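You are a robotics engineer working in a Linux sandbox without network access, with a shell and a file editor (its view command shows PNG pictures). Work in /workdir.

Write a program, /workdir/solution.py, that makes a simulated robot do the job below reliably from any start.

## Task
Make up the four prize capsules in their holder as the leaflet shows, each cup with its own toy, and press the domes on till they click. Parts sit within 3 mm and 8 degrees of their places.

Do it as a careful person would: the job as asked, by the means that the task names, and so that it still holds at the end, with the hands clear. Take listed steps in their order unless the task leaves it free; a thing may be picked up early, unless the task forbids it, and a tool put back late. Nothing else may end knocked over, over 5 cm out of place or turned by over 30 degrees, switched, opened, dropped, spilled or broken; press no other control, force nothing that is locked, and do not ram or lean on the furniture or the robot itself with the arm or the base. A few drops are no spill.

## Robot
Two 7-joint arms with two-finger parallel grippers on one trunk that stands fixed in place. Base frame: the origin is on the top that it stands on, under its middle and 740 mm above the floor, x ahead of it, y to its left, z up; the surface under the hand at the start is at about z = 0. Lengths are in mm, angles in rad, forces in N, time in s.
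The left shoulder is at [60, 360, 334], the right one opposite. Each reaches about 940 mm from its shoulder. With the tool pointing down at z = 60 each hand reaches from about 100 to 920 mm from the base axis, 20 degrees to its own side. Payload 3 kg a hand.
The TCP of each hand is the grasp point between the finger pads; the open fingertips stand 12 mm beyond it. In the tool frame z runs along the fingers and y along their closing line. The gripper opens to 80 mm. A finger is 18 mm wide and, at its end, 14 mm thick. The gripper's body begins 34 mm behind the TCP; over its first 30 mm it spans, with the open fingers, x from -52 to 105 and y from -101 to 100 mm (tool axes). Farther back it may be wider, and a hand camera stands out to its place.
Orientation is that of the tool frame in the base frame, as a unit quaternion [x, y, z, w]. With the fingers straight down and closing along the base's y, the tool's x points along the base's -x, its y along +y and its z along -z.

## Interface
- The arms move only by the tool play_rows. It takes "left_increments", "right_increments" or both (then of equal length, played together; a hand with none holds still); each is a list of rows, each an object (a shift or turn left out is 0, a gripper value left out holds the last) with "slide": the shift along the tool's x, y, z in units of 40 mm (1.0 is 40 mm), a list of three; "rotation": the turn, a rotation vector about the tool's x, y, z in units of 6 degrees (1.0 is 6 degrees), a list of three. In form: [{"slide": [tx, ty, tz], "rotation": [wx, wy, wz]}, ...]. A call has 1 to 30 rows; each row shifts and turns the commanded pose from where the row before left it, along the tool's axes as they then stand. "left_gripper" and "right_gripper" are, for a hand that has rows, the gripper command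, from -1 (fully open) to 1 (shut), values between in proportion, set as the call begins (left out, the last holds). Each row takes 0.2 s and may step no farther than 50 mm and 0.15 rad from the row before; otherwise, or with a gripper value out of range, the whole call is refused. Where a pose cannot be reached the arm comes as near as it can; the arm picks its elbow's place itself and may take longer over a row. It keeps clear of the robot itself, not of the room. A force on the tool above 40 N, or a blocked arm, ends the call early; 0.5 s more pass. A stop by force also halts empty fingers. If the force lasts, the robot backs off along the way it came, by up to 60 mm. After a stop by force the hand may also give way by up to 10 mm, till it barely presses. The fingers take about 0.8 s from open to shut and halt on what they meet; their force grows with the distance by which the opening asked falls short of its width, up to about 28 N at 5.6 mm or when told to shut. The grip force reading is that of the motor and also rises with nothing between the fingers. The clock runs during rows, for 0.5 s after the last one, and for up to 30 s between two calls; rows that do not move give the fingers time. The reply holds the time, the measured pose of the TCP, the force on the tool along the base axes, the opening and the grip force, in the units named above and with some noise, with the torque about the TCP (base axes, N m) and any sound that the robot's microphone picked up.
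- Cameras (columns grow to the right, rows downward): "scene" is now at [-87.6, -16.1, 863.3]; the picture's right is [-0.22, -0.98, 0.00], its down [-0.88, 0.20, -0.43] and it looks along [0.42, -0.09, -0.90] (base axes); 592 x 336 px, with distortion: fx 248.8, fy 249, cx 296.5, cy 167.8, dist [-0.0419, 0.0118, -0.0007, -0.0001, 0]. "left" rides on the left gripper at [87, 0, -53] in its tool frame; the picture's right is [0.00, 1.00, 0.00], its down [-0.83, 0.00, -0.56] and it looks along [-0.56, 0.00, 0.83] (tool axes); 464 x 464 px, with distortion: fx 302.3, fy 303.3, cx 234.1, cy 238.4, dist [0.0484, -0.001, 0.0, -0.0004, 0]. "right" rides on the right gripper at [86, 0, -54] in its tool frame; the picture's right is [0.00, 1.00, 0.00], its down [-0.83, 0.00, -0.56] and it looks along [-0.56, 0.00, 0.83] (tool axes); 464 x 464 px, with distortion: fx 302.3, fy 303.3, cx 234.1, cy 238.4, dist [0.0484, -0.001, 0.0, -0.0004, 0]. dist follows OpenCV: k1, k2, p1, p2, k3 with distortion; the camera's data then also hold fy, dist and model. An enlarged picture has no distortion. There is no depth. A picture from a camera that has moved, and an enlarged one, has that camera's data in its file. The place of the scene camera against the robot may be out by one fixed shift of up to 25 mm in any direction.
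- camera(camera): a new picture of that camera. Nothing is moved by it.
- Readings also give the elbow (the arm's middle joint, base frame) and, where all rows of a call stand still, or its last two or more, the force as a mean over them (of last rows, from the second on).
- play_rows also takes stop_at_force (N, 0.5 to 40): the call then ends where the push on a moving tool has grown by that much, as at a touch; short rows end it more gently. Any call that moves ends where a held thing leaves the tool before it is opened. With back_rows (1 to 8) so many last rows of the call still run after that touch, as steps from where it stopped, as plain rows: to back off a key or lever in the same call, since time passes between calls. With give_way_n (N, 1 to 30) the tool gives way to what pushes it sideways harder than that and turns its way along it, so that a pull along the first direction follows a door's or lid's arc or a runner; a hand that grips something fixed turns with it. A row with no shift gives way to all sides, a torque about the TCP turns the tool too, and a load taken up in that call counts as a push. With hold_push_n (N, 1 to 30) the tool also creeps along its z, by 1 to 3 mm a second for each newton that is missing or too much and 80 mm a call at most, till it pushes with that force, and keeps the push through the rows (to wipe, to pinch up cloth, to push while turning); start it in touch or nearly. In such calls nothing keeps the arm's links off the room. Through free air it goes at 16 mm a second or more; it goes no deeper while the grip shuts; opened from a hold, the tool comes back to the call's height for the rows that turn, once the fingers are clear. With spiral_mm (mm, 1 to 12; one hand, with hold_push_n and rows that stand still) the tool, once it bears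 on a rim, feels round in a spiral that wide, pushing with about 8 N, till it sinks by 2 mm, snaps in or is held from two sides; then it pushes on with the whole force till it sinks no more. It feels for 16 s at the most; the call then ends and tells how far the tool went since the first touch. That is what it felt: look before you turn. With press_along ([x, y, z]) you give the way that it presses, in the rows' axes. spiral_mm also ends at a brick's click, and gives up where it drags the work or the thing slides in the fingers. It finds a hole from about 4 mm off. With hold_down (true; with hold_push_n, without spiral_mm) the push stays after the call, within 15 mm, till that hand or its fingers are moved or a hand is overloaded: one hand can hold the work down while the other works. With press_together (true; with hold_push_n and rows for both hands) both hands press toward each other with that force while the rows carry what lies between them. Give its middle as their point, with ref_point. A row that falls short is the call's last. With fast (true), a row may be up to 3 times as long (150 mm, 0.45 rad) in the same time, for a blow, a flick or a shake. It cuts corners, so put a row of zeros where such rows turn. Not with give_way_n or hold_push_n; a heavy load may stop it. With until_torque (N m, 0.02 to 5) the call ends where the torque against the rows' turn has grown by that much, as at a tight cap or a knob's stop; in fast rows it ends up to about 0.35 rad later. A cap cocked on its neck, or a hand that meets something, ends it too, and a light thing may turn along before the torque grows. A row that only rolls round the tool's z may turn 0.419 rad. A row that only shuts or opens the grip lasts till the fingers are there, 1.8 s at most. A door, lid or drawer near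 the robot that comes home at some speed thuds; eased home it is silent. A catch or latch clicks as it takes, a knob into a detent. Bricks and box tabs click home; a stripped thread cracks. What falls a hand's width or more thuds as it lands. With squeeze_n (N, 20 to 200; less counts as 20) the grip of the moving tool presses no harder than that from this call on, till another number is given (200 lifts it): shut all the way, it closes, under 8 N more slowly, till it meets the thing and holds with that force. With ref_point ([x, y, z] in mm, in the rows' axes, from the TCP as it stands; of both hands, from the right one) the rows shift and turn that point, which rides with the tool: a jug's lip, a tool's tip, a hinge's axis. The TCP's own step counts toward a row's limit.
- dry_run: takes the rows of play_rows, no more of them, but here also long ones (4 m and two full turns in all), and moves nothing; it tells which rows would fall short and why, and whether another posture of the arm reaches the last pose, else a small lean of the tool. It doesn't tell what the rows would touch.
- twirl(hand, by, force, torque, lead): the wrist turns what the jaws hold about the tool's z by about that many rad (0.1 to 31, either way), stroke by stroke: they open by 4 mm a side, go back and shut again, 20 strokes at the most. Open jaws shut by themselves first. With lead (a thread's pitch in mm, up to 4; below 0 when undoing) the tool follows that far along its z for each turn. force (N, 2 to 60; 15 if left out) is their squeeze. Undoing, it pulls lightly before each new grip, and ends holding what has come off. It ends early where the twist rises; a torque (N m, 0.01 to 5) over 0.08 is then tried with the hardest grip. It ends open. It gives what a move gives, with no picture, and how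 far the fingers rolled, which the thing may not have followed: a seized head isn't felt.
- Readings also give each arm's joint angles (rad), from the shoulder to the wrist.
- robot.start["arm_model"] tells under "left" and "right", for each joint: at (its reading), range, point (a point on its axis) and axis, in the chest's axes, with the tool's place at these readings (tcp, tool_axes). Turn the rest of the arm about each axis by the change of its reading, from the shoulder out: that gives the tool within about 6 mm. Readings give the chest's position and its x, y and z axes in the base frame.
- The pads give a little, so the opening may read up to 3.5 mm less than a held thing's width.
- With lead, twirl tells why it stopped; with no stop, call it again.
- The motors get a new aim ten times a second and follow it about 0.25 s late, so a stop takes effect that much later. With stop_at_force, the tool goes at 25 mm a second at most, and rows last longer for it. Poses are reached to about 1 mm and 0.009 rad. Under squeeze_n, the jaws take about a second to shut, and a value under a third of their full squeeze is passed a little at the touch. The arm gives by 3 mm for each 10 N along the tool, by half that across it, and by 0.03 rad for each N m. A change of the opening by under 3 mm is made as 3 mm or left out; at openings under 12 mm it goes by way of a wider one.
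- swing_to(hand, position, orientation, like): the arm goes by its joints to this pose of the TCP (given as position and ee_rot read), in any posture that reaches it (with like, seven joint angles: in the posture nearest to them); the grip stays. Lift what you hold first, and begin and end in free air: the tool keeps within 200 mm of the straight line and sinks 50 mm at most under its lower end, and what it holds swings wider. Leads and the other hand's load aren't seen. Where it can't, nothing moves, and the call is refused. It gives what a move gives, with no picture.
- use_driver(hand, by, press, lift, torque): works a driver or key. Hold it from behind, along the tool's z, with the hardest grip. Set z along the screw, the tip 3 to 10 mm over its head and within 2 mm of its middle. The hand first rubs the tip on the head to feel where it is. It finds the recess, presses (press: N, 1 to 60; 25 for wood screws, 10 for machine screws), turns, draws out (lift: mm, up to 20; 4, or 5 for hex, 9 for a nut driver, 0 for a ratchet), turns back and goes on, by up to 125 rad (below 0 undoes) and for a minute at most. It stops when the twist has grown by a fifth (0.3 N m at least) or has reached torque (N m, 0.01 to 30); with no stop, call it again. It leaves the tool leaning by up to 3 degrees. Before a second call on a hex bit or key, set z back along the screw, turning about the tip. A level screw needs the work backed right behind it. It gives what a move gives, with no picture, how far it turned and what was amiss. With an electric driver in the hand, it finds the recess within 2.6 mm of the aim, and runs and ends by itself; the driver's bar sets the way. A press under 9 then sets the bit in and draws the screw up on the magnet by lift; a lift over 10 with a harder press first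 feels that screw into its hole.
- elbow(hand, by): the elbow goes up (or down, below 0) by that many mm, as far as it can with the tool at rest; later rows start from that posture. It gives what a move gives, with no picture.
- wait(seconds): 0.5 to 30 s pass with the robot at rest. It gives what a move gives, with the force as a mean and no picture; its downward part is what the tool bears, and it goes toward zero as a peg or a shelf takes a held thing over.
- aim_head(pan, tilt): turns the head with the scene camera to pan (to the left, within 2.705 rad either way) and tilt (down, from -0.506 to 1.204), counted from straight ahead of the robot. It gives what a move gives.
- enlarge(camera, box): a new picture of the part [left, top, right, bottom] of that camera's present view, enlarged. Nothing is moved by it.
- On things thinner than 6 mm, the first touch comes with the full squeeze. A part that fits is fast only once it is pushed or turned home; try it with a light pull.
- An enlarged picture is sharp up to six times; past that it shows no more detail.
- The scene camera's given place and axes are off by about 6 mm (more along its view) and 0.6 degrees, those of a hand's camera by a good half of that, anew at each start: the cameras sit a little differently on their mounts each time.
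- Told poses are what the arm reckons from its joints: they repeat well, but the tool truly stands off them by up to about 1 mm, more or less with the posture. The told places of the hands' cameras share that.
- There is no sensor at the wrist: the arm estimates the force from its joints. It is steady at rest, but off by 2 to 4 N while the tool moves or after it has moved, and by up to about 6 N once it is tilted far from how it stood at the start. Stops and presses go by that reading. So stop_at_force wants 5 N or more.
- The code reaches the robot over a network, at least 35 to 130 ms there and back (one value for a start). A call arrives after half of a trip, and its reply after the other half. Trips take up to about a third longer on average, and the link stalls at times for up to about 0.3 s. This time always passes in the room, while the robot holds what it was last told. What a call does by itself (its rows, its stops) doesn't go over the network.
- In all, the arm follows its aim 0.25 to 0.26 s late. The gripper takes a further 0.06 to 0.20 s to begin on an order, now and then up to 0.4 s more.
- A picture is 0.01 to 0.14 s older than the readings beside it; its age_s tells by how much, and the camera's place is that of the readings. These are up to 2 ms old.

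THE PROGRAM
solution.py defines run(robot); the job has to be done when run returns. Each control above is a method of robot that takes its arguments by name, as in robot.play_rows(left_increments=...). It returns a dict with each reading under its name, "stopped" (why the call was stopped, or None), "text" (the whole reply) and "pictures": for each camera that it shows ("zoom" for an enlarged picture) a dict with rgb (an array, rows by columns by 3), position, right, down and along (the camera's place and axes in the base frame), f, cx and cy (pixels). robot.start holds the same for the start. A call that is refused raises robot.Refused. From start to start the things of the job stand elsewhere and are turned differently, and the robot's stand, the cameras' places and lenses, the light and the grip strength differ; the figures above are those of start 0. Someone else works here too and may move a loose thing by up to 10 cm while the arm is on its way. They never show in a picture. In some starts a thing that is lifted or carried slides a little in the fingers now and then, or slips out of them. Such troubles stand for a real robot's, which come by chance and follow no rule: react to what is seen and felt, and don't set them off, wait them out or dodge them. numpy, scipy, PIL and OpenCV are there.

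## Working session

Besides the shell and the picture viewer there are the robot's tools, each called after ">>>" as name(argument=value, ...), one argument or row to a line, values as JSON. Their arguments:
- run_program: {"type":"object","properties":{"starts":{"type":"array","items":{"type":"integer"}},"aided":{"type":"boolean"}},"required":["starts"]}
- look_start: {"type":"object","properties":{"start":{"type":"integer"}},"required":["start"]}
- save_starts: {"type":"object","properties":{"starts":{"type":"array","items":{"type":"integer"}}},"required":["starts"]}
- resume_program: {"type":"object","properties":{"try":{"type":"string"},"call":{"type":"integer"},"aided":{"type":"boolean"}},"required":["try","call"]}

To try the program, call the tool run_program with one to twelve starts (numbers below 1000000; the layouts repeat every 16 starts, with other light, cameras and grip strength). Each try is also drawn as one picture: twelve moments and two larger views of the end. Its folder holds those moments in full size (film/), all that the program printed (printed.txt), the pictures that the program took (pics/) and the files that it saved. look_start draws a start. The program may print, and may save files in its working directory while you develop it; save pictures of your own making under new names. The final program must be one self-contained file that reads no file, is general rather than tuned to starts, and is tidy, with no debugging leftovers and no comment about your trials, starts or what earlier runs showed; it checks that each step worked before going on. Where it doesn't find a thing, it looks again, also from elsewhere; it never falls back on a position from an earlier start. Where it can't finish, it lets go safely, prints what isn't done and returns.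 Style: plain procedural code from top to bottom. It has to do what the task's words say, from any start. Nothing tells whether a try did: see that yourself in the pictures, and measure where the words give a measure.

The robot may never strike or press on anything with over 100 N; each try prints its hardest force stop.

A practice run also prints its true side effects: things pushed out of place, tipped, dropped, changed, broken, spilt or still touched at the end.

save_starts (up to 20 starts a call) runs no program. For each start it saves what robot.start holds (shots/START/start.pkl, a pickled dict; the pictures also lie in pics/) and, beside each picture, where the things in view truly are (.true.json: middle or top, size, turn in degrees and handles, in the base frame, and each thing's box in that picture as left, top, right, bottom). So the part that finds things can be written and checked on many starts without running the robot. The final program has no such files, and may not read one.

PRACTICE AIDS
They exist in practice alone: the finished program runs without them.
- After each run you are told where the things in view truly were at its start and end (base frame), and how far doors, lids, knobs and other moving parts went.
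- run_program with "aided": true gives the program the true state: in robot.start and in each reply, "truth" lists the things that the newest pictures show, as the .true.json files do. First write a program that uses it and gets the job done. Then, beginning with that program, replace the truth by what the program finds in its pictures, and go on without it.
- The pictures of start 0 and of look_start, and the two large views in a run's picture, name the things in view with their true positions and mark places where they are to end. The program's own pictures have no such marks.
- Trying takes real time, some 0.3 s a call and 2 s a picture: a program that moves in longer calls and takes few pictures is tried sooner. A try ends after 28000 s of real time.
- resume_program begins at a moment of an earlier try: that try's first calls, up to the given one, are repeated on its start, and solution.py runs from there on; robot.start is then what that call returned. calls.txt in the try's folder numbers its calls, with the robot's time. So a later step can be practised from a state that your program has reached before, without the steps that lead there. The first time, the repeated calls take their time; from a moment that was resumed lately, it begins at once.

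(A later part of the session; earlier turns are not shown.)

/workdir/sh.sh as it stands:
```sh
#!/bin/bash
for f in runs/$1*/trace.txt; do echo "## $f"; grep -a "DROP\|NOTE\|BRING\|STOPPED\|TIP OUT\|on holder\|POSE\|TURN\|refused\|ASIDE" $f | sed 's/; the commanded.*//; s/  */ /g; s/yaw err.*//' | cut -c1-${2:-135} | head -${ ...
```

```bash
cd /workdir && ./sh.sh 071 130 70 | grep -v ASIDE
```

```text
## runs/071_start2/trace.txt
[198] DROP wrong doll 0 [ 0. -81. 66.] -> [ -3. -83. 32.] 0
[317] on holder doll 1.0 [-4.5 37.5]
[317] TIP OUT doll 1
[321] TURN blue cup 0.6
[363] STOPPED play_rows stopped in row 3 (right hand): the force on the tool changed by as much as was asked
[417] POSE doll [208.14 180.62 0. ] None [100.64 50.02] | err [-0.86 -3.38 8. ] tilt 105
[419] TURN doll 0.48
[471] POSE doll [219.89 122.77 0. ] None [-0. -0.] | err [-0.11 0.77 0. ] tilt 0
[547] STOPPED play_rows stopped in row 13 (left hand): the held thing left the tool
[554] DROP lean cat 1 [15. -9. 64.] -> [ 1. -1. 27.] 92
[681] on holder cat 0.72 [-7.5 36. ]
[703] TIP OUT cat 1
[708] TURN blue cup 0.6
[725] refused it found no way there; nothing moved
[725] refused it found no way there; nothing moved
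[736] refused it found no way there; nothing moved
[782] POSE blue cup [336.5 259.93 0. ] None (0.5997768991768414, 0.8055555555555556) | err [-0.5 -0.07 0. ] tilt 0
[832] BRING OUT cat left 0.3 3 10.67 [ 81.74 -214.62 0. ]
[842] NOTE grip failed cat True 0.0 [-0.02 -0.03 -0.1 ]
[856] BRING OUT cat left 0.3 3 5.32 [ 81.35 -219.98 0. ]
[861] NOTE grip failed cat False 42.0 [-0.73 1.63 34.6 ]
[866] refused it found no way there; nothing moved
[875] BRING OUT cat left 0.3 3 5.27 [ 81.22 -220.02 0. ]
[880] NOTE grip failed cat False 41.3 [ 0.01 2.2 22.9 ]
[893] BRING OUT cat left 0.3 3 4.93 [ 80.84 -220.3 0. ]
[897] NOTE grip failed cat False 41.3 [-0.9 1.42 43.2 ]
[974] on holder cat 0.0 [ 7.5 33. ]
[974] NOTE stuck cat it can't be got at
[1009] DROP lean chick 2 [18. 0. 64.] -> [ 5. -0. 28.] 107
[1096] on holder chick 0.99 [ -1.5 -42. ]
[1122] TIP OUT chick 2
[1134] TURN orange cup 0.6
[1222] NOTE no way [ 31. 252. 0.]
[1239] NOTE no way [ 31.4 248.52 0. ]
[1246] NOTE no way [ 31.32 249.03 0. ]
[1252] NOTE no way [ 31.46 249.2 0. ]
[1325] on holder chick 0.0 [ 60. 199.5]
[1325] NOTE stuck chick it can't be got at
[1364] DROP niche frog 3 [26. 40. 46.] -> [25. 40. 27.] 0
[1378] NOTE no way [ 367.82 -159.99 12. ]
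[1404] POSE frog [ 369.18 -168.99 0. ] None [ 93.02 -46.24] | err [ 4.18 -8.99 -12. ] tilt 0
[1404] NOTE no way [ 368.66 -171.51 0. ]
[1404] TURN frog None
[1404] NOTE no way [ 367.82 -159.99 12. ]
[1411] NOTE no way [ 369.18 -168.99 0. ]
[1479] on holder frog 0.87 [ 28.5 -78. ]
[1479] NOTE stuck frog it can't be got at
[1494] BRING OUT cat left 0.3 3 5.17 [ 81.2 -220.11 0. ]
[1498] NOTE grip failed cat False 41.3 [-0.99 1.89 34.7 ]
[1511] BRING OUT cat left 0.3 3 5.0 [ 81.17 -220.28 0. ]
[1516] NOTE grip failed cat False 41.3 [ 0.08 2.26 22.7 ]
[1521] refused it found no way there; nothing moved
[1530] BRING OUT cat left 0.3 3 4.75 [ 81.26 -220.54 0. ]
[1534] NOTE grip failed cat False 41.6 [-0.13 1.9 34.3 ]
[1547] BRING OUT cat left 0.3 3 4.91 [ 81.18 -220.37 0. ]
[1552] NOTE grip failed cat False 41.6 [-0.21 2.01 34.8 ]
[1628] on holder cat 0.0 [10.5 34.5]
[1628] NOTE stuck cat it can't be got at
[1628] NOTE no way [ 37.9 255. 0. ]
[1645] NOTE no way [ 31.49 248.45 0. ]
[1653] NOTE no way [ 31.4 248.44 0. ]
[1660] NOTE no way [ 31.74 248.31 0. ]
[1739] on holder chick 0.01 [ 25.5 -69. ]
```

```bash
cd /workdir && ls && wc -l src/*.py
```

```text
__pycache__
ba.py
build.sh
dev_calls.py
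devlib.py
dv.py
e10.py
e11.py
e12.py
e13.py
e14.py
e15.py
e16.py
e17.py
e18.py
e19.py
e2.py
e20.py
e21.py
e22.py
e23.py
e24.py
e25.py
e26.py
e27.py
e28.py
e29.py
e3.py
e30.py
e31.py
e4.py
e5.py
e6.py
e7.py
e8.py
e9.py
ed.py
fin.py
fix2_left.npy
fix2_right.npy
fix_left.npy
fix_right.npy
fp.pkl
fp2.pkl
good_065.py
held.pkl
m_domes.py
m_toys.py
mk.sh
mont.py
o1.txt
o2.txt
p.py
pics
prof.py
prof2.py
prof3.py
runs
sh.sh
shots
sm.py
solution.py
src
src_bak40
src_bak49
src_bak54
src_bak57
src_bak62
src_bak63
src_bak65
start0
t_a.py
t_all.py
t_band.py
t_cal.py
t_cat.py
t_col.py
t_dh.py
t_eq.py
t_err.py
t_err2.py
t_eye.py
t_face.py
t_find.py
t_fp.py
t_fp2.py
t_h2.py
t_h3.py
t_h4.py
t_hard.py
t_held.py
t_hid.py
t_kin.py
t_kin2.py
t_lean.py
t_map.py
t_mos.py
t_near.py
t_near2.py
t_probe.py
t_probe2.py
t_prof.py
t_r2.py
t_reach.py
t_ref.py
t_route.py
t_s1.py
t_sh.py
t_sight.py
t_sw.py
t_thru.py
t_toy.py
t_var.py
t_x.py
tab.py
tmp.png
tmp_ed.py
tmp_tail.py
tr.sh
under.pkl
v_.py
vis.py
   96 src/10_head.py
  214 src/20_kin.py
  177 src/30_move.py
  124 src/40_see.py
  155 src/50_find.py
  211 src/55_measure.py
  173 src/60_survey.py
  523 src/70_handle.py
  148 src/80_job.py
   66 src/dev_trace.py
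 1887 total
```

```bash
cd /workdir && cat src/10_head.py src/20_kin.py src/30_move.py
```

```text
"""Make up four prize capsules in their holder as the leaflet shows.

The head camera, or a hand's where there is no head, finds the parts and reads the leaflet. Each hand's
camera is calibrated on the holder and then measures every part before the grip, in the grip and in its place.
Lengths are in mm and angles in rad, in the base frame unless a name says otherwise.
"""
from collections import namedtuple
from itertools import permutations, product

import cv2
import numpy as np
from scipy import ndimage
from scipy.optimize import least_squares, linear_sum_assignment
from scipy.spatial.transform import Rotation

HANDS = ("left", "right")
UP = np.array([0.0, 0.0, 1.0])
TURNS = np.radians(np.arange(-180, 180, 15))
LEANS = ((0.15, 2), (0.3, 3), (0.42, 4), (0.54, 5), (0.42, 10), (0.42, 16))    # with how far the TCP stays short
TIP = 12.0                  # the fingertips stand this far beyond the TCP
FINGER_ROW = 312            # from this row on, the fingers show in a hand camera's picture

TABLE = np.array([112.0, 135.0, 150.0])     # colour of the table's top in white light
SHEET = (420, 297)                          # width and height of the leaflet
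SHEET_LEAN = 0.47                           # how far it leans back
PITCH = 80.0                                # from seat to seat
FLOOR = 12.0                                # height of a seat's floor
RIM = 38.0                                  # height of a seated cup's rim
OFF, ASKEW = 1.3, np.radians(4)             # how far off and askew a part may be left

# Pale round bands: radius, height over the thing's foot, half width, half height, and the sides
# (-1 inner, 1 outer) that show as edges.
BANDS = {"seat": (29.75, 21.3, 1.75, 0.0, (-1, 1)),
         "cup": (21.7, 26.0, 0.5, 0.0, (-1,)),
         "dome": (26.35, 1.5, 0.05, 1.45, (-1, 1))}

CUPS = ("pink cup", "blue cup", "orange cup", "purple cup")
TOYS = ("doll", "cat", "chick", "frog")
HUES = {"pink cup": (338, 15), "blue cup": (220, 16), "orange cup": (21, 13), "purple cup": (268, 22),
        "doll": (2, 13), "chick": (48, 14), "frog": (118, 38)}      # middle and spread in degrees

# Each kind of part: its radius and height, the level of its foot in the holder, the TCP's height over
# its foot in the grip, the fingers' opening there, and by how much that may differ.
Size = namedtuple("Size", "radius height level grip width play")
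SIZES = {"cup": Size(26, 26, FLOOR, 24.0, 49.0, 4.5), "dome": Size(26.5, 32, 34.0, 13.5, 48.5, 4.5),
         "doll": Size(13, 31, 16.0, 34.5, 20.0, 4.5), "cat": Size(12, 35, 16.0, 35.0, 21.5, 4.5),
         "chick": Size(13, 32, 16.0, 35.0, 18.0, 4.5), "frog": Size(13, 31, 16.0, 31.3, 23.0, 4.5),
         "toppled": Size(17, 26, 0.0, 20.0, 27.0, 10.0), "upturned": Size(26, 32, 0.0, 31.5, 48.0, 9.0)}

# A toy's eyes: half their distance, their height, and how far they lie before its axis.
EYES = {"doll": (3.76, 21.5, 12.8), "cat": (4.69, 25.4, 10.6), "chick": (4.21, 26.7, 7.8), "frog": (5.94, 29.7, 7.4)}

# A toy's rough shape: its radius at the foot, at each further fifth of its height, and at the top.
PROFILES = {"doll": (8.5, 12.8, 13.3, 12.6, 10.9, 5.5), "cat": (10, 12.3, 12.4, 11, 10.5, 3),
            "chick": (9, 12.9, 13.2, 10.5, 10.3, 4), "frog": (11.7, 13, 13, 12.8, 9.5, 8.5)}
LYING = {"doll": 1.83, "cat": 1.6, "chick": 1.87, "frog": 1.62}     # how far it has tipped when it lies

# The opening at which fingers just over the cup's rim centre a toy without squeezing it.
NUDGE_GAPS = {"doll": 22.0, "cat": 23.5, "chick": 20.0, "frog": 22.5}

now = {}                    # the robot, its newest readings and its arm models
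world = {}                  # what has been found: holder, leaflet, parts, camera corrections


class Stuck(Exception):
    """A step can't be done."""


def wrap(angle):
    return (angle + np.pi) % (2 * np.pi) - np.pi


def heading(angle):
    return np.array([np.cos(angle), np.sin(angle)])


def bearing(vector):
    return np.arctan2(vector[1], vector[0])


def at(xy, z):
    return np.array([xy[0], xy[1], z], float)


def apart(a, b):
    """Distance of two points as seen from above."""
    return float(np.hypot(a[0] - b[0], a[1] - b[1]))


def kind_of(name):
    return name.split()[-1]


def other(hand):
    return HANDS[1 - HANDS.index(hand)]


# ---------------------------------------------------------------- the arms' geometry

def pointing_down(yaw, lean=0.0):
    """Tool orientation with the fingers down, or leaning forward, and the hand's camera looking along `yaw`."""
    return Rotation.from_euler("z", yaw) * Rotation.from_euler("y", np.pi - lean)


def read_arm_models(start):
    chest, axes = np.array(start["chest position"]), np.array(start["chest axes"])
    for hand in HANDS:
        model = start["arm_model"][hand]
        now[hand] = {"at": np.array(model["at"]), "range": np.array(model["range"]),
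                     "point": chest + np.array(model["point"]) @ axes,
                     "axis": np.array(model["axis"]) @ axes,
                     "tcp": chest + np.array(model["tcp"]) @ axes,
                     "tool": (np.array(model["tool_axes"]) @ axes).T, "load": 0.0}


def shoulder(hand):
    return now[hand]["point"][1]


def joints(hand):
    return np.array(now[hand + "_joint angles"])


def position(hand):
    return np.array(now[hand + "_position"])


def orientation(hand):
    return Rotation.from_quat(now[hand + "_ee_rot"])


def yaw_of(hand):
    return bearing(-orientation(hand).as_matrix()[:, 0])


def forward(hand, postures):
    """For each posture: its joints' points and axes, the TCP and the tool's axes."""
    arm, postures = now[hand], np.atleast_2d(postures)
    turn, shift = np.tile(np.eye(3), (len(postures), 1, 1)), np.zeros((len(postures), 3))
    points, axes = [], []
    for point, axis, angles in zip(arm["point"], arm["axis"], (postures - arm["at"]).T):
        points.append(turn @ point + shift)
        axes.append(turn @ axis)
        turn = turn @ Rotation.from_rotvec(angles[:, None] * axis).as_matrix()
        shift = points[-1] - turn @ point
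    return np.stack(points, 1), np.stack(axes, 1), turn @ arm["tcp"] + shift, turn @ arm["tool"]


def reach_down(hand, seeds, target, slant=(0, 0), upright=300.0, rounds=30):
    """Bend each seed, its forearm roll kept, till the tool points down at `target`.

    `slant` is the level part of the fingers' direction; `upright` weighs it against the TCP's place.
    """
    postures, free = np.array(seeds, float), [0, 1, 2, 3, 5]
    for _ in range(rounds):
        points, axes, tcp, tool = forward(hand, postures)
        error = np.hstack([target - tcp, upright * (slant - tool[:, :2, 2])])
        slope = np.concatenate([np.cross(axes, tcp[:, None] - points),
                                upright * np.cross(axes, tool[:, None, :, 2])[..., :2]], 2)[:, free]
        normal = slope @ slope.transpose(0, 2, 1) + 100 * np.eye(5)
        step = np.linalg.solve(normal, slope @ error[..., None])[..., 0]
        postures[:, free] += step / np.maximum(1, np.abs(step).max(1) / 0.3)[:, None]
    return postures, (np.linalg.norm(error, axis=1) < 1.5) & (tool[:, 2, 2] < 0)


def rolled_to(hand, postures, yaws):
    """The postures with the last joint set so that the hand has these yaws."""
    postures = np.array(postures, float)
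    _, axes, _, tool = forward(hand, postures)
    behind = -(heading(yaws).T[..., None] * tool[:, :2]).sum(1)
    turn = bearing(behind.T) * np.sign((axes[:, 6] * tool[:, :, 2]).sum(1))
    middle = now[hand]["range"][6].mean()
    postures[:, 6] = middle + wrap(postures[:, 6] + turn - middle)
    return postures


def joint_margin(hand, postures):
    limits = now[hand]["range"]
    return np.minimum(postures - limits[:, 0], limits[:, 1] - postures)


def plain_posture(hand, direction):
    """Elbow up and wrist straight, with the arm turned to `direction`."""
    return np.array([direction * np.sign(now[hand]["axis"][0][2]), 0.2, 0, 2.3, 0, 0.64, 0])


def parked_posture(hand, facing):
    """The hand high at its own side, and the shoulder leaning away from `facing`, narrow side on."""
    aside = 0.45 * np.sign(shoulder(hand)[1])
    sense = np.sign(now[hand]["axis"][0][2])
    turn = wrap(aside - facing)
    return np.array([sense * facing, -0.25, sense * turn, 1.85 + 0.25 * np.cos(turn), 0, 1.29, 0])


# ---------------------------------------------------------------- clearance

MAST = np.vstack([[0, 0, -20, 56], np.linspace([0, 0, 20, 35], [0, 0, 80, 35], 4),
                  np.linspace([-5, 0, 110, 30], [-110, 0, 860, 36], 24)])
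PALM = ([[0, y, z, 31] for y in (-74, -37, 0, 37, 74) for z in (-64, -90)]
        + [[-32, 0, -66, 26], [87, 0, -56, 24], [55, 0, -80, 18], [0, 0, -135, 45]])


def hand_balls(tcp, tool, gap, load=0.0):
    """Balls (x, y, z, radius) that cover the hand and a load that hangs so far below the TCP."""
    fingers = [[x, side * (gap / 2 + out), z, radius] for side in (-1, 1)
               for x, out, z, radius in ((-3, 7, 4, 8), (3, 7, 4, 8), (0, 15, -18, 14))]
    balls = np.array(fingers + PALM + [[0, 0, load - 26, 26]] * bool(load), float)
    middles = tcp[:, None] + balls[:, :3] @ tool.transpose(0, 2, 1)
    return np.concatenate([middles, np.broadcast_to(balls[:, 3:], (len(tcp), len(balls), 1))], 2)


def arm_balls(hand, postures):
    """Balls that cover the arm's stand, with room to spare, its upper arm and its forearm, for each posture."""
    points, axes, tcp, tool = forward(hand, postures)
    top, elbow, wrist = points[:, 1], points[:, 3], points[:, 5]
    foot, bulge = top * [1, 1, 0], -np.sign(shoulder(hand)[1]) * axes[:, 5]
    back = axes[:, 4] * np.sign(((elbow - wrist) * axes[:, 4]).sum(1))[:, None]
    stand = [(foot + 20 * UP, foot + 100 * UP, 103), (foot + 150 * UP, top, 84),
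             (top - 80 * axes[:, 1], top + 80 * axes[:, 1], 79)]
    upper = [(top, points[:, 2], 60), (elbow - 58 * axes[:, 3], elbow + 58 * axes[:, 3], 55),
             (wrist + 50 * bulge + 180 * back, elbow, 52)]
    lower = [(wrist, wrist + 80 * bulge, 52), (wrist + 95 * bulge + 50 * back, wrist + 75 * bulge + 150 * back, 25),
             (tcp - 245 * tool[:, :, 2], tcp - 160 * tool[:, :, 2], 46)]

    def strung(rods):
        return np.stack([np.column_stack([a + share * (b - a), np.full(len(a), radius)])
                         for a, b, radius in rods for share in np.linspace(0, 1, 5)], 1)

    return strung(stand), strung(upper), strung(lower)


def outer_balls(hand, postures, gap, load=0.0):
    """Balls that cover the forearm and the hand, for each posture."""
    return np.concatenate([arm_balls(hand, postures)[2], hand_balls(*forward(hand, postures)[2:], gap, load)], 1)


def between(balls, others):
    """The least gap between two sets of balls, for each pose."""
    middles = np.linalg.norm(balls[:, :, None, :3] - others[:, None, :, :3], axis=3)
    return (middles - balls[:, :, None, 3] - others[:, None, :, 3]).min((1, 2))


def robot_clearance(hand, postures, idle_posture):
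    """How far the arm stays from the mast, its own stand and the other arm."""
    stand, upper, lower = arm_balls(hand, postures)
    palm = hand_balls(*forward(hand, postures)[2:], 80)
    idle = np.concatenate([*arm_balls(other(hand), idle_posture), MAST[None],
                           hand_balls(*forward(other(hand), idle_posture)[2:], 80)], 1)
    return np.minimum(between(np.concatenate([upper, lower, palm], 1), idle),
                      between(np.concatenate([lower, palm], 1), stand))


def leaflet_clearance(balls):
    if "leaflet" not in world:
        return np.full(len(balls), np.inf)
    foot, across, upward = world["leaflet"]
    offset = balls[..., :3] - foot
    outside = np.maximum.reduce([offset @ np.cross(across, upward), offset[..., 2] - SHEET[1] * upward[2],
                                 np.abs(offset @ across) - SHEET[0] / 2])
    return (outside - balls[..., 3]).min(1)


def post_clearance(balls, posts):
    """How far the balls stay from upright cylinders (x, y, radius, height)."""
    if not len(posts):
        return np.full(len(balls), np.inf)
    posts = np.array(posts, float)
    beside = np.linalg.norm(balls[:, :, None, :2] - posts[:, :2], axis=3) - posts[:, 2]
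    above = balls[:, :, None, 2] - posts[:, 3]
    return (np.hypot(np.maximum(beside, 0), np.maximum(above, 0)) - balls[:, :, None, 3]).min((1, 2))


def ways_to(hand, spot, low, high, yaws, gap, posts, lean=0.0):
    """Ways for a hand to come down on `spot` from TCP height `high` to `low`, best first.

    A hand that leans takes only one yaw.
    """
    direction = bearing(spot - shoulder(hand)[:2])
    seeds = [plain_posture(hand, direction) + [-swivel, 0, swivel, 0, roll, 0, 0]
             for roll in (0, -0.6, 0.6, -1.2, 1.2, -1.7, 1.7, -2.1, 2.1, -2.5, 2.5, -2.7, 2.7)
             for swivel in (0, -0.7, 0.7)]
    slant = np.sin(lean) * heading(yaws[0])
    tops, top_ok = reach_down(hand, seeds, at(spot, high), slant)
    bottoms, bottom_ok = reach_down(hand, tops, at(spot, low), slant)
    margin = np.minimum(joint_margin(hand, tops), joint_margin(hand, bottoms))[:, :6].min(1)
    elbow = np.minimum(forward(hand, tops)[0][:, 3, 2], forward(hand, bottoms)[0][:, 3, 2])
    cost = (np.abs(tops[:, 4]) + 0.3 * np.abs(tops[:, 2]) + 2 * np.abs(tops - bottoms).max(1)
            + 12 * np.maximum(0, 0.2 - margin) + 3 * np.maximum(0, 0.2 - tops[:, 5])
            + 2 * np.maximum(0, 1.1 - tops[:, 3]))
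    usable = np.flatnonzero(top_ok & bottom_ok & (margin > 0.03) & (elbow > 350))
    kept = []
    for index in usable[np.argsort(cost[usable])]:
        if len(kept) < 10 and all(np.abs(tops[index] - tops[k]).max() > 0.2 for k in kept):
            kept.append(index)
    facing = bearing(spot - shoulder(other(hand))[:2])
    idle = parked_posture(other(hand), facing)
    ways = []
    for index in kept:
        top, bottom = (rolled_to(hand, np.tile(q[index], (len(yaws), 1)), yaws) for q in (tops, bottoms))
        roll = np.minimum(joint_margin(hand, top), joint_margin(hand, bottom))[:, 6]
        own = np.minimum(robot_clearance(hand, top, idle), robot_clearance(hand, bottom, idle))
        balls = outer_balls(hand, bottom, gap)
        sheet, things = leaflet_clearance(balls), post_clearance(balls, posts)
        total = (cost[index] + 3 * np.maximum(0, 0.6 - roll) + 0.08 * np.maximum(0, 30 - own)
                 + 0.05 * np.maximum(0, 40 - sheet) + 0.25 * np.maximum(0, 10 - things))
        fits = (roll > 0.15) & (np.abs(top[:, 6] - bottom[:, 6]) < 2) & (own > 2) & (sheet > 5) & (things > 0)
        fits &= ((balls[..., 2] - balls[..., 3] > 4) | (balls[..., 3] < 16)).all(1)     # only fingers near the table
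        ways += [{"hand": hand, "target": at(spot, high), "yaw": yaws[k], "lean": lean, "short": 0, "posture": top[k],
                  "facing": facing, "cost": total[k], "own": own[k]} for k in np.flatnonzero(fits)]
    return sorted(ways, key=lambda way: way["cost"])

# ---------------------------------------------------------------- moving

def take_aim_from_readings(hand):
    now[hand]["aim"] = (position(hand), orientation(hand))


def call(name, **arguments):
    """Use one of the robot's controls and keep its readings."""
    reply = getattr(now["robot"], name)(**arguments)
    now.update({key: value for key, value in reply.items() if key != "pictures"})
    now["clicks"] += "snap" in reply["text"] or "click" in reply["text"]
    if reply["stopped"]:
        trace("STOPPED", name, reply["stopped"])
        for hand in HANDS:
            take_aim_from_readings(hand)
    return reply


def rows_between(start, end, pace):
    """Rows along the straight line between two poses, none longer than `pace`."""
    shift, turn = end[0] - start[0], (start[1].inv() * end[1]).as_rotvec()
    count = int(np.ceil(max(np.linalg.norm(shift) / pace, np.linalg.norm(turn) / 0.14, 1e-6)))
    return [{"slide": ((start[1] * Rotation.from_rotvec(turn * k / count)).inv().apply(shift) / count / 40).tolist(),
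             "rotation": (turn / count / np.radians(6)).tolist()} for k in range(count)]


def move(hand, *targets, turn=None, pace=25.0, **options):
    """Go through the targets in straight lines. Tells whether the hand got to the last."""
    pose, rows = now[hand]["aim"], []
    for target in targets:
        goal = (np.array(target, float), pose[1] if turn is None else turn)
        rows += rows_between(pose, goal, pace)
        pose = goal
    for first in range(0, len(rows), 29):
        reply = call("play_rows", **{hand + "_increments": rows[first:first + 29] + [{}]}, **options)
        if reply["stopped"] or "out of reach" in reply["text"]:
            take_aim_from_readings(hand)
            return False
    now[hand]["aim"] = (0.65 * pose[0] + 0.35 * position(hand), pose[1])
    return True


def sink(hand, depth, **options):
    """Go straight down by so much, or up, whatever bears on the hand. Tells whether it wasn't stopped."""
    place, turn = now[hand]["aim"]
    going = move(hand, place - depth * UP, **options)
    if going:
        now[hand]["aim"] = (place - depth * UP, turn)
    return going


def set_fingers(hand, gap, **options):
    call("play_rows", **{hand + "_increments": [{}] * 7, hand + "_gripper": max(1 - gap / 40, -1)}, **options)
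    return now[hand + "_finger_gap"]


def clearances(hand, postures):
    """For each posture: the gaps to the robot, to the leaflet and to what stands on the table."""
    balls = outer_balls(hand, postures, 80, now[hand]["load"])
    return np.column_stack([robot_clearance(hand, postures, joints(other(hand))), leaflet_clearance(balls),
                            post_clearance(balls, skyline())])


def swing_margin(hand, start, end, needed):
    """By how much a swing between two postures beats the needed gaps, keeps near its chord and keeps a load upright."""
    postures = np.linspace(start, end, 14)
    _, _, tcp, tool = forward(hand, postures)
    stray = np.linalg.norm(tcp - np.linspace(tcp[0], tcp[-1], 14), axis=1).max()
    sag = tcp[[0, -1], 2].min() - tcp[:, 2].min()
    tilts = np.arccos(np.clip(-tool[:, 2, 2], -1, 1)) * bool(now[hand]["load"])
    upright = max(0.52, tilts[0] + 0.1, tilts[-1] + 0.1) - tilts.max()
    return min((clearances(hand, postures) - needed).min(), 160 - stray, 40 - sag, 100 * upright)


def swing(hand, posture, target=None, turn=None):
    """One swing by the joints to a posture. Tells whether the robot took it."""
    _, _, tcp, tool = forward(hand, posture)
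    target = tcp[0] if target is None else target
    turn = Rotation.from_matrix(tool[0]) if turn is None else turn
    try:
        reply = call("swing_to", hand=hand, position=target.tolist(), orientation=turn.as_quat().tolist(),
                     like=posture.tolist())
    except now["robot"].Refused as refusal:
        trace("refused", refusal)
        return False
    trace("swing", hand, np.round(target), np.round(posture, 2), joints(hand), reply["stopped"])
    if reply["stopped"] or np.linalg.norm(position(hand) - target) > 4:
        take_aim_from_readings(hand)
        return False
    now[hand]["aim"] = (target, turn)
    return True


def halfway_postures(hand, start, end, needed):
    """Clear postures about midway between two others, and how far out of the way each is."""
    ends, seed = forward(hand, [start, end])[2], (start + end) / 2
    outward = at(heading(bearing(ends.mean(0) - shoulder(hand))), 0)
    offsets = np.array([out * outward + rise * UP for rise in (4, 25, 80, 170) for out in (0, 50, -70, 130, -170)])
    postures = reach_down(hand, np.tile(seed, (len(offsets), 1)), ends.mean(0) + offsets,
                          upright=40 if now[hand]["load"] else 2, rounds=8)[0]
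    postures = np.clip(postures, *(now[hand]["range"] + [0.03, -0.03]).T)
    clear = (clearances(hand, postures) - needed).min(1) > 0
    return postures[clear], np.linalg.norm(offsets[clear] * [0.5, 0.5, 1], axis=1)


def route(hand, start, end, needed, splits=3):
    """The postures to swing through, as few and as low as leave the way clear; None if there are none."""
    if swing_margin(hand, start, end, needed) > 0:
        return [end]
    if not splits:
        return None
    middles, detours = halfway_postures(hand, start, end, needed)
    scores = [min(swing_margin(hand, start, middle, needed), swing_margin(hand, middle, end, needed), 0)
              - 0.15 * detour for middle, detour in zip(middles, detours)]
    for index in np.argsort(scores)[::-1][:2]:
        first = route(hand, start, middles[index], needed, splits - 1)
        second = first and route(hand, middles[index], end, needed, splits - 1)
        if second:
            return first + second
    return None


def open_postures(hand, ends):
    """Plain postures ahead of the shoulder, from which most others can be reached."""
    side, top = np.sign(shoulder(hand)[1]), shoulder(hand)
    directions = [side * np.clip(side * bearing(tcp - top), -0.8, 0.5) for tcp in forward(hand, ends)[2]]
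    return [reach_down(hand, [plain_posture(hand, direction)], at(top[:2] + reach * heading(direction), height))[0][0]
            for reach, height in ((370, 170), (440, 380)) for direction in directions + [0.4 * side]]


def find_route(hand, start, end):
    """A route between two postures, direct or else by way of a plain posture; None if there is none."""
    needed = np.minimum(clearances(hand, [start, end]).min(0) - [3, 3, 4], [12, 30, 15])
    stops = route(hand, start, end, needed)
    for hub in [] if stops else open_postures(hand, [start, end]):
        first = route(hand, start, hub, needed)
        second = first and route(hand, hub, end, needed)
        if second:
            return first + second
    return stops


def in_stages(hand, start, end):
    """The postures along a swing at which to pause: with a load, the forearm may roll only a little in each."""
    return np.linspace(start, end, 2 + int(abs(end[4] - start[4]) / 0.45) * bool(now[hand]["load"]))[1:]


def travel(hand, posture, target=None, turn=None):
    """Swing along a clear route to a posture. Tells whether the hand got there."""
    stops = find_route(hand, joints(hand), posture)
    if not stops:
        trace("route None")
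        return False
    stops = [stage for start, end in zip([joints(hand)] + stops, stops) for stage in in_stages(hand, start, end)]
    trace("route", len(stops))
    return all(swing(hand, via) for via in stops[:-1]) and swing(hand, posture, target, turn)


def park(hand, facing):
    posture = parked_posture(hand, facing)
    return np.abs(joints(hand) - posture).max() < 0.25 or travel(hand, posture)


def take_way(way):
    """Get the other arm out of the way, and bring the hand to the way's target in its posture."""
    hand = way["hand"]
    idle = joints(other(hand))
    in_the_way = position(other(hand))[2] < 300 or robot_clearance(hand, way["posture"], idle)[0] < min(60, way["own"])
    return ((not in_the_way or park(other(hand), way["facing"]))
            and travel(hand, way["posture"], way["target"], pointing_down(way["yaw"], way["lean"])))


def take_nearest(ways):
    """Take one of these ways that is good and near the arm's posture. Gives it, or None."""
    ways = sorted(ways, key=lambda way: way["cost"] + 0.3 * np.abs(way["posture"] - joints(way["hand"])).max())
    return next((way for way in ways[:21:3] if take_way(way)), None)
```

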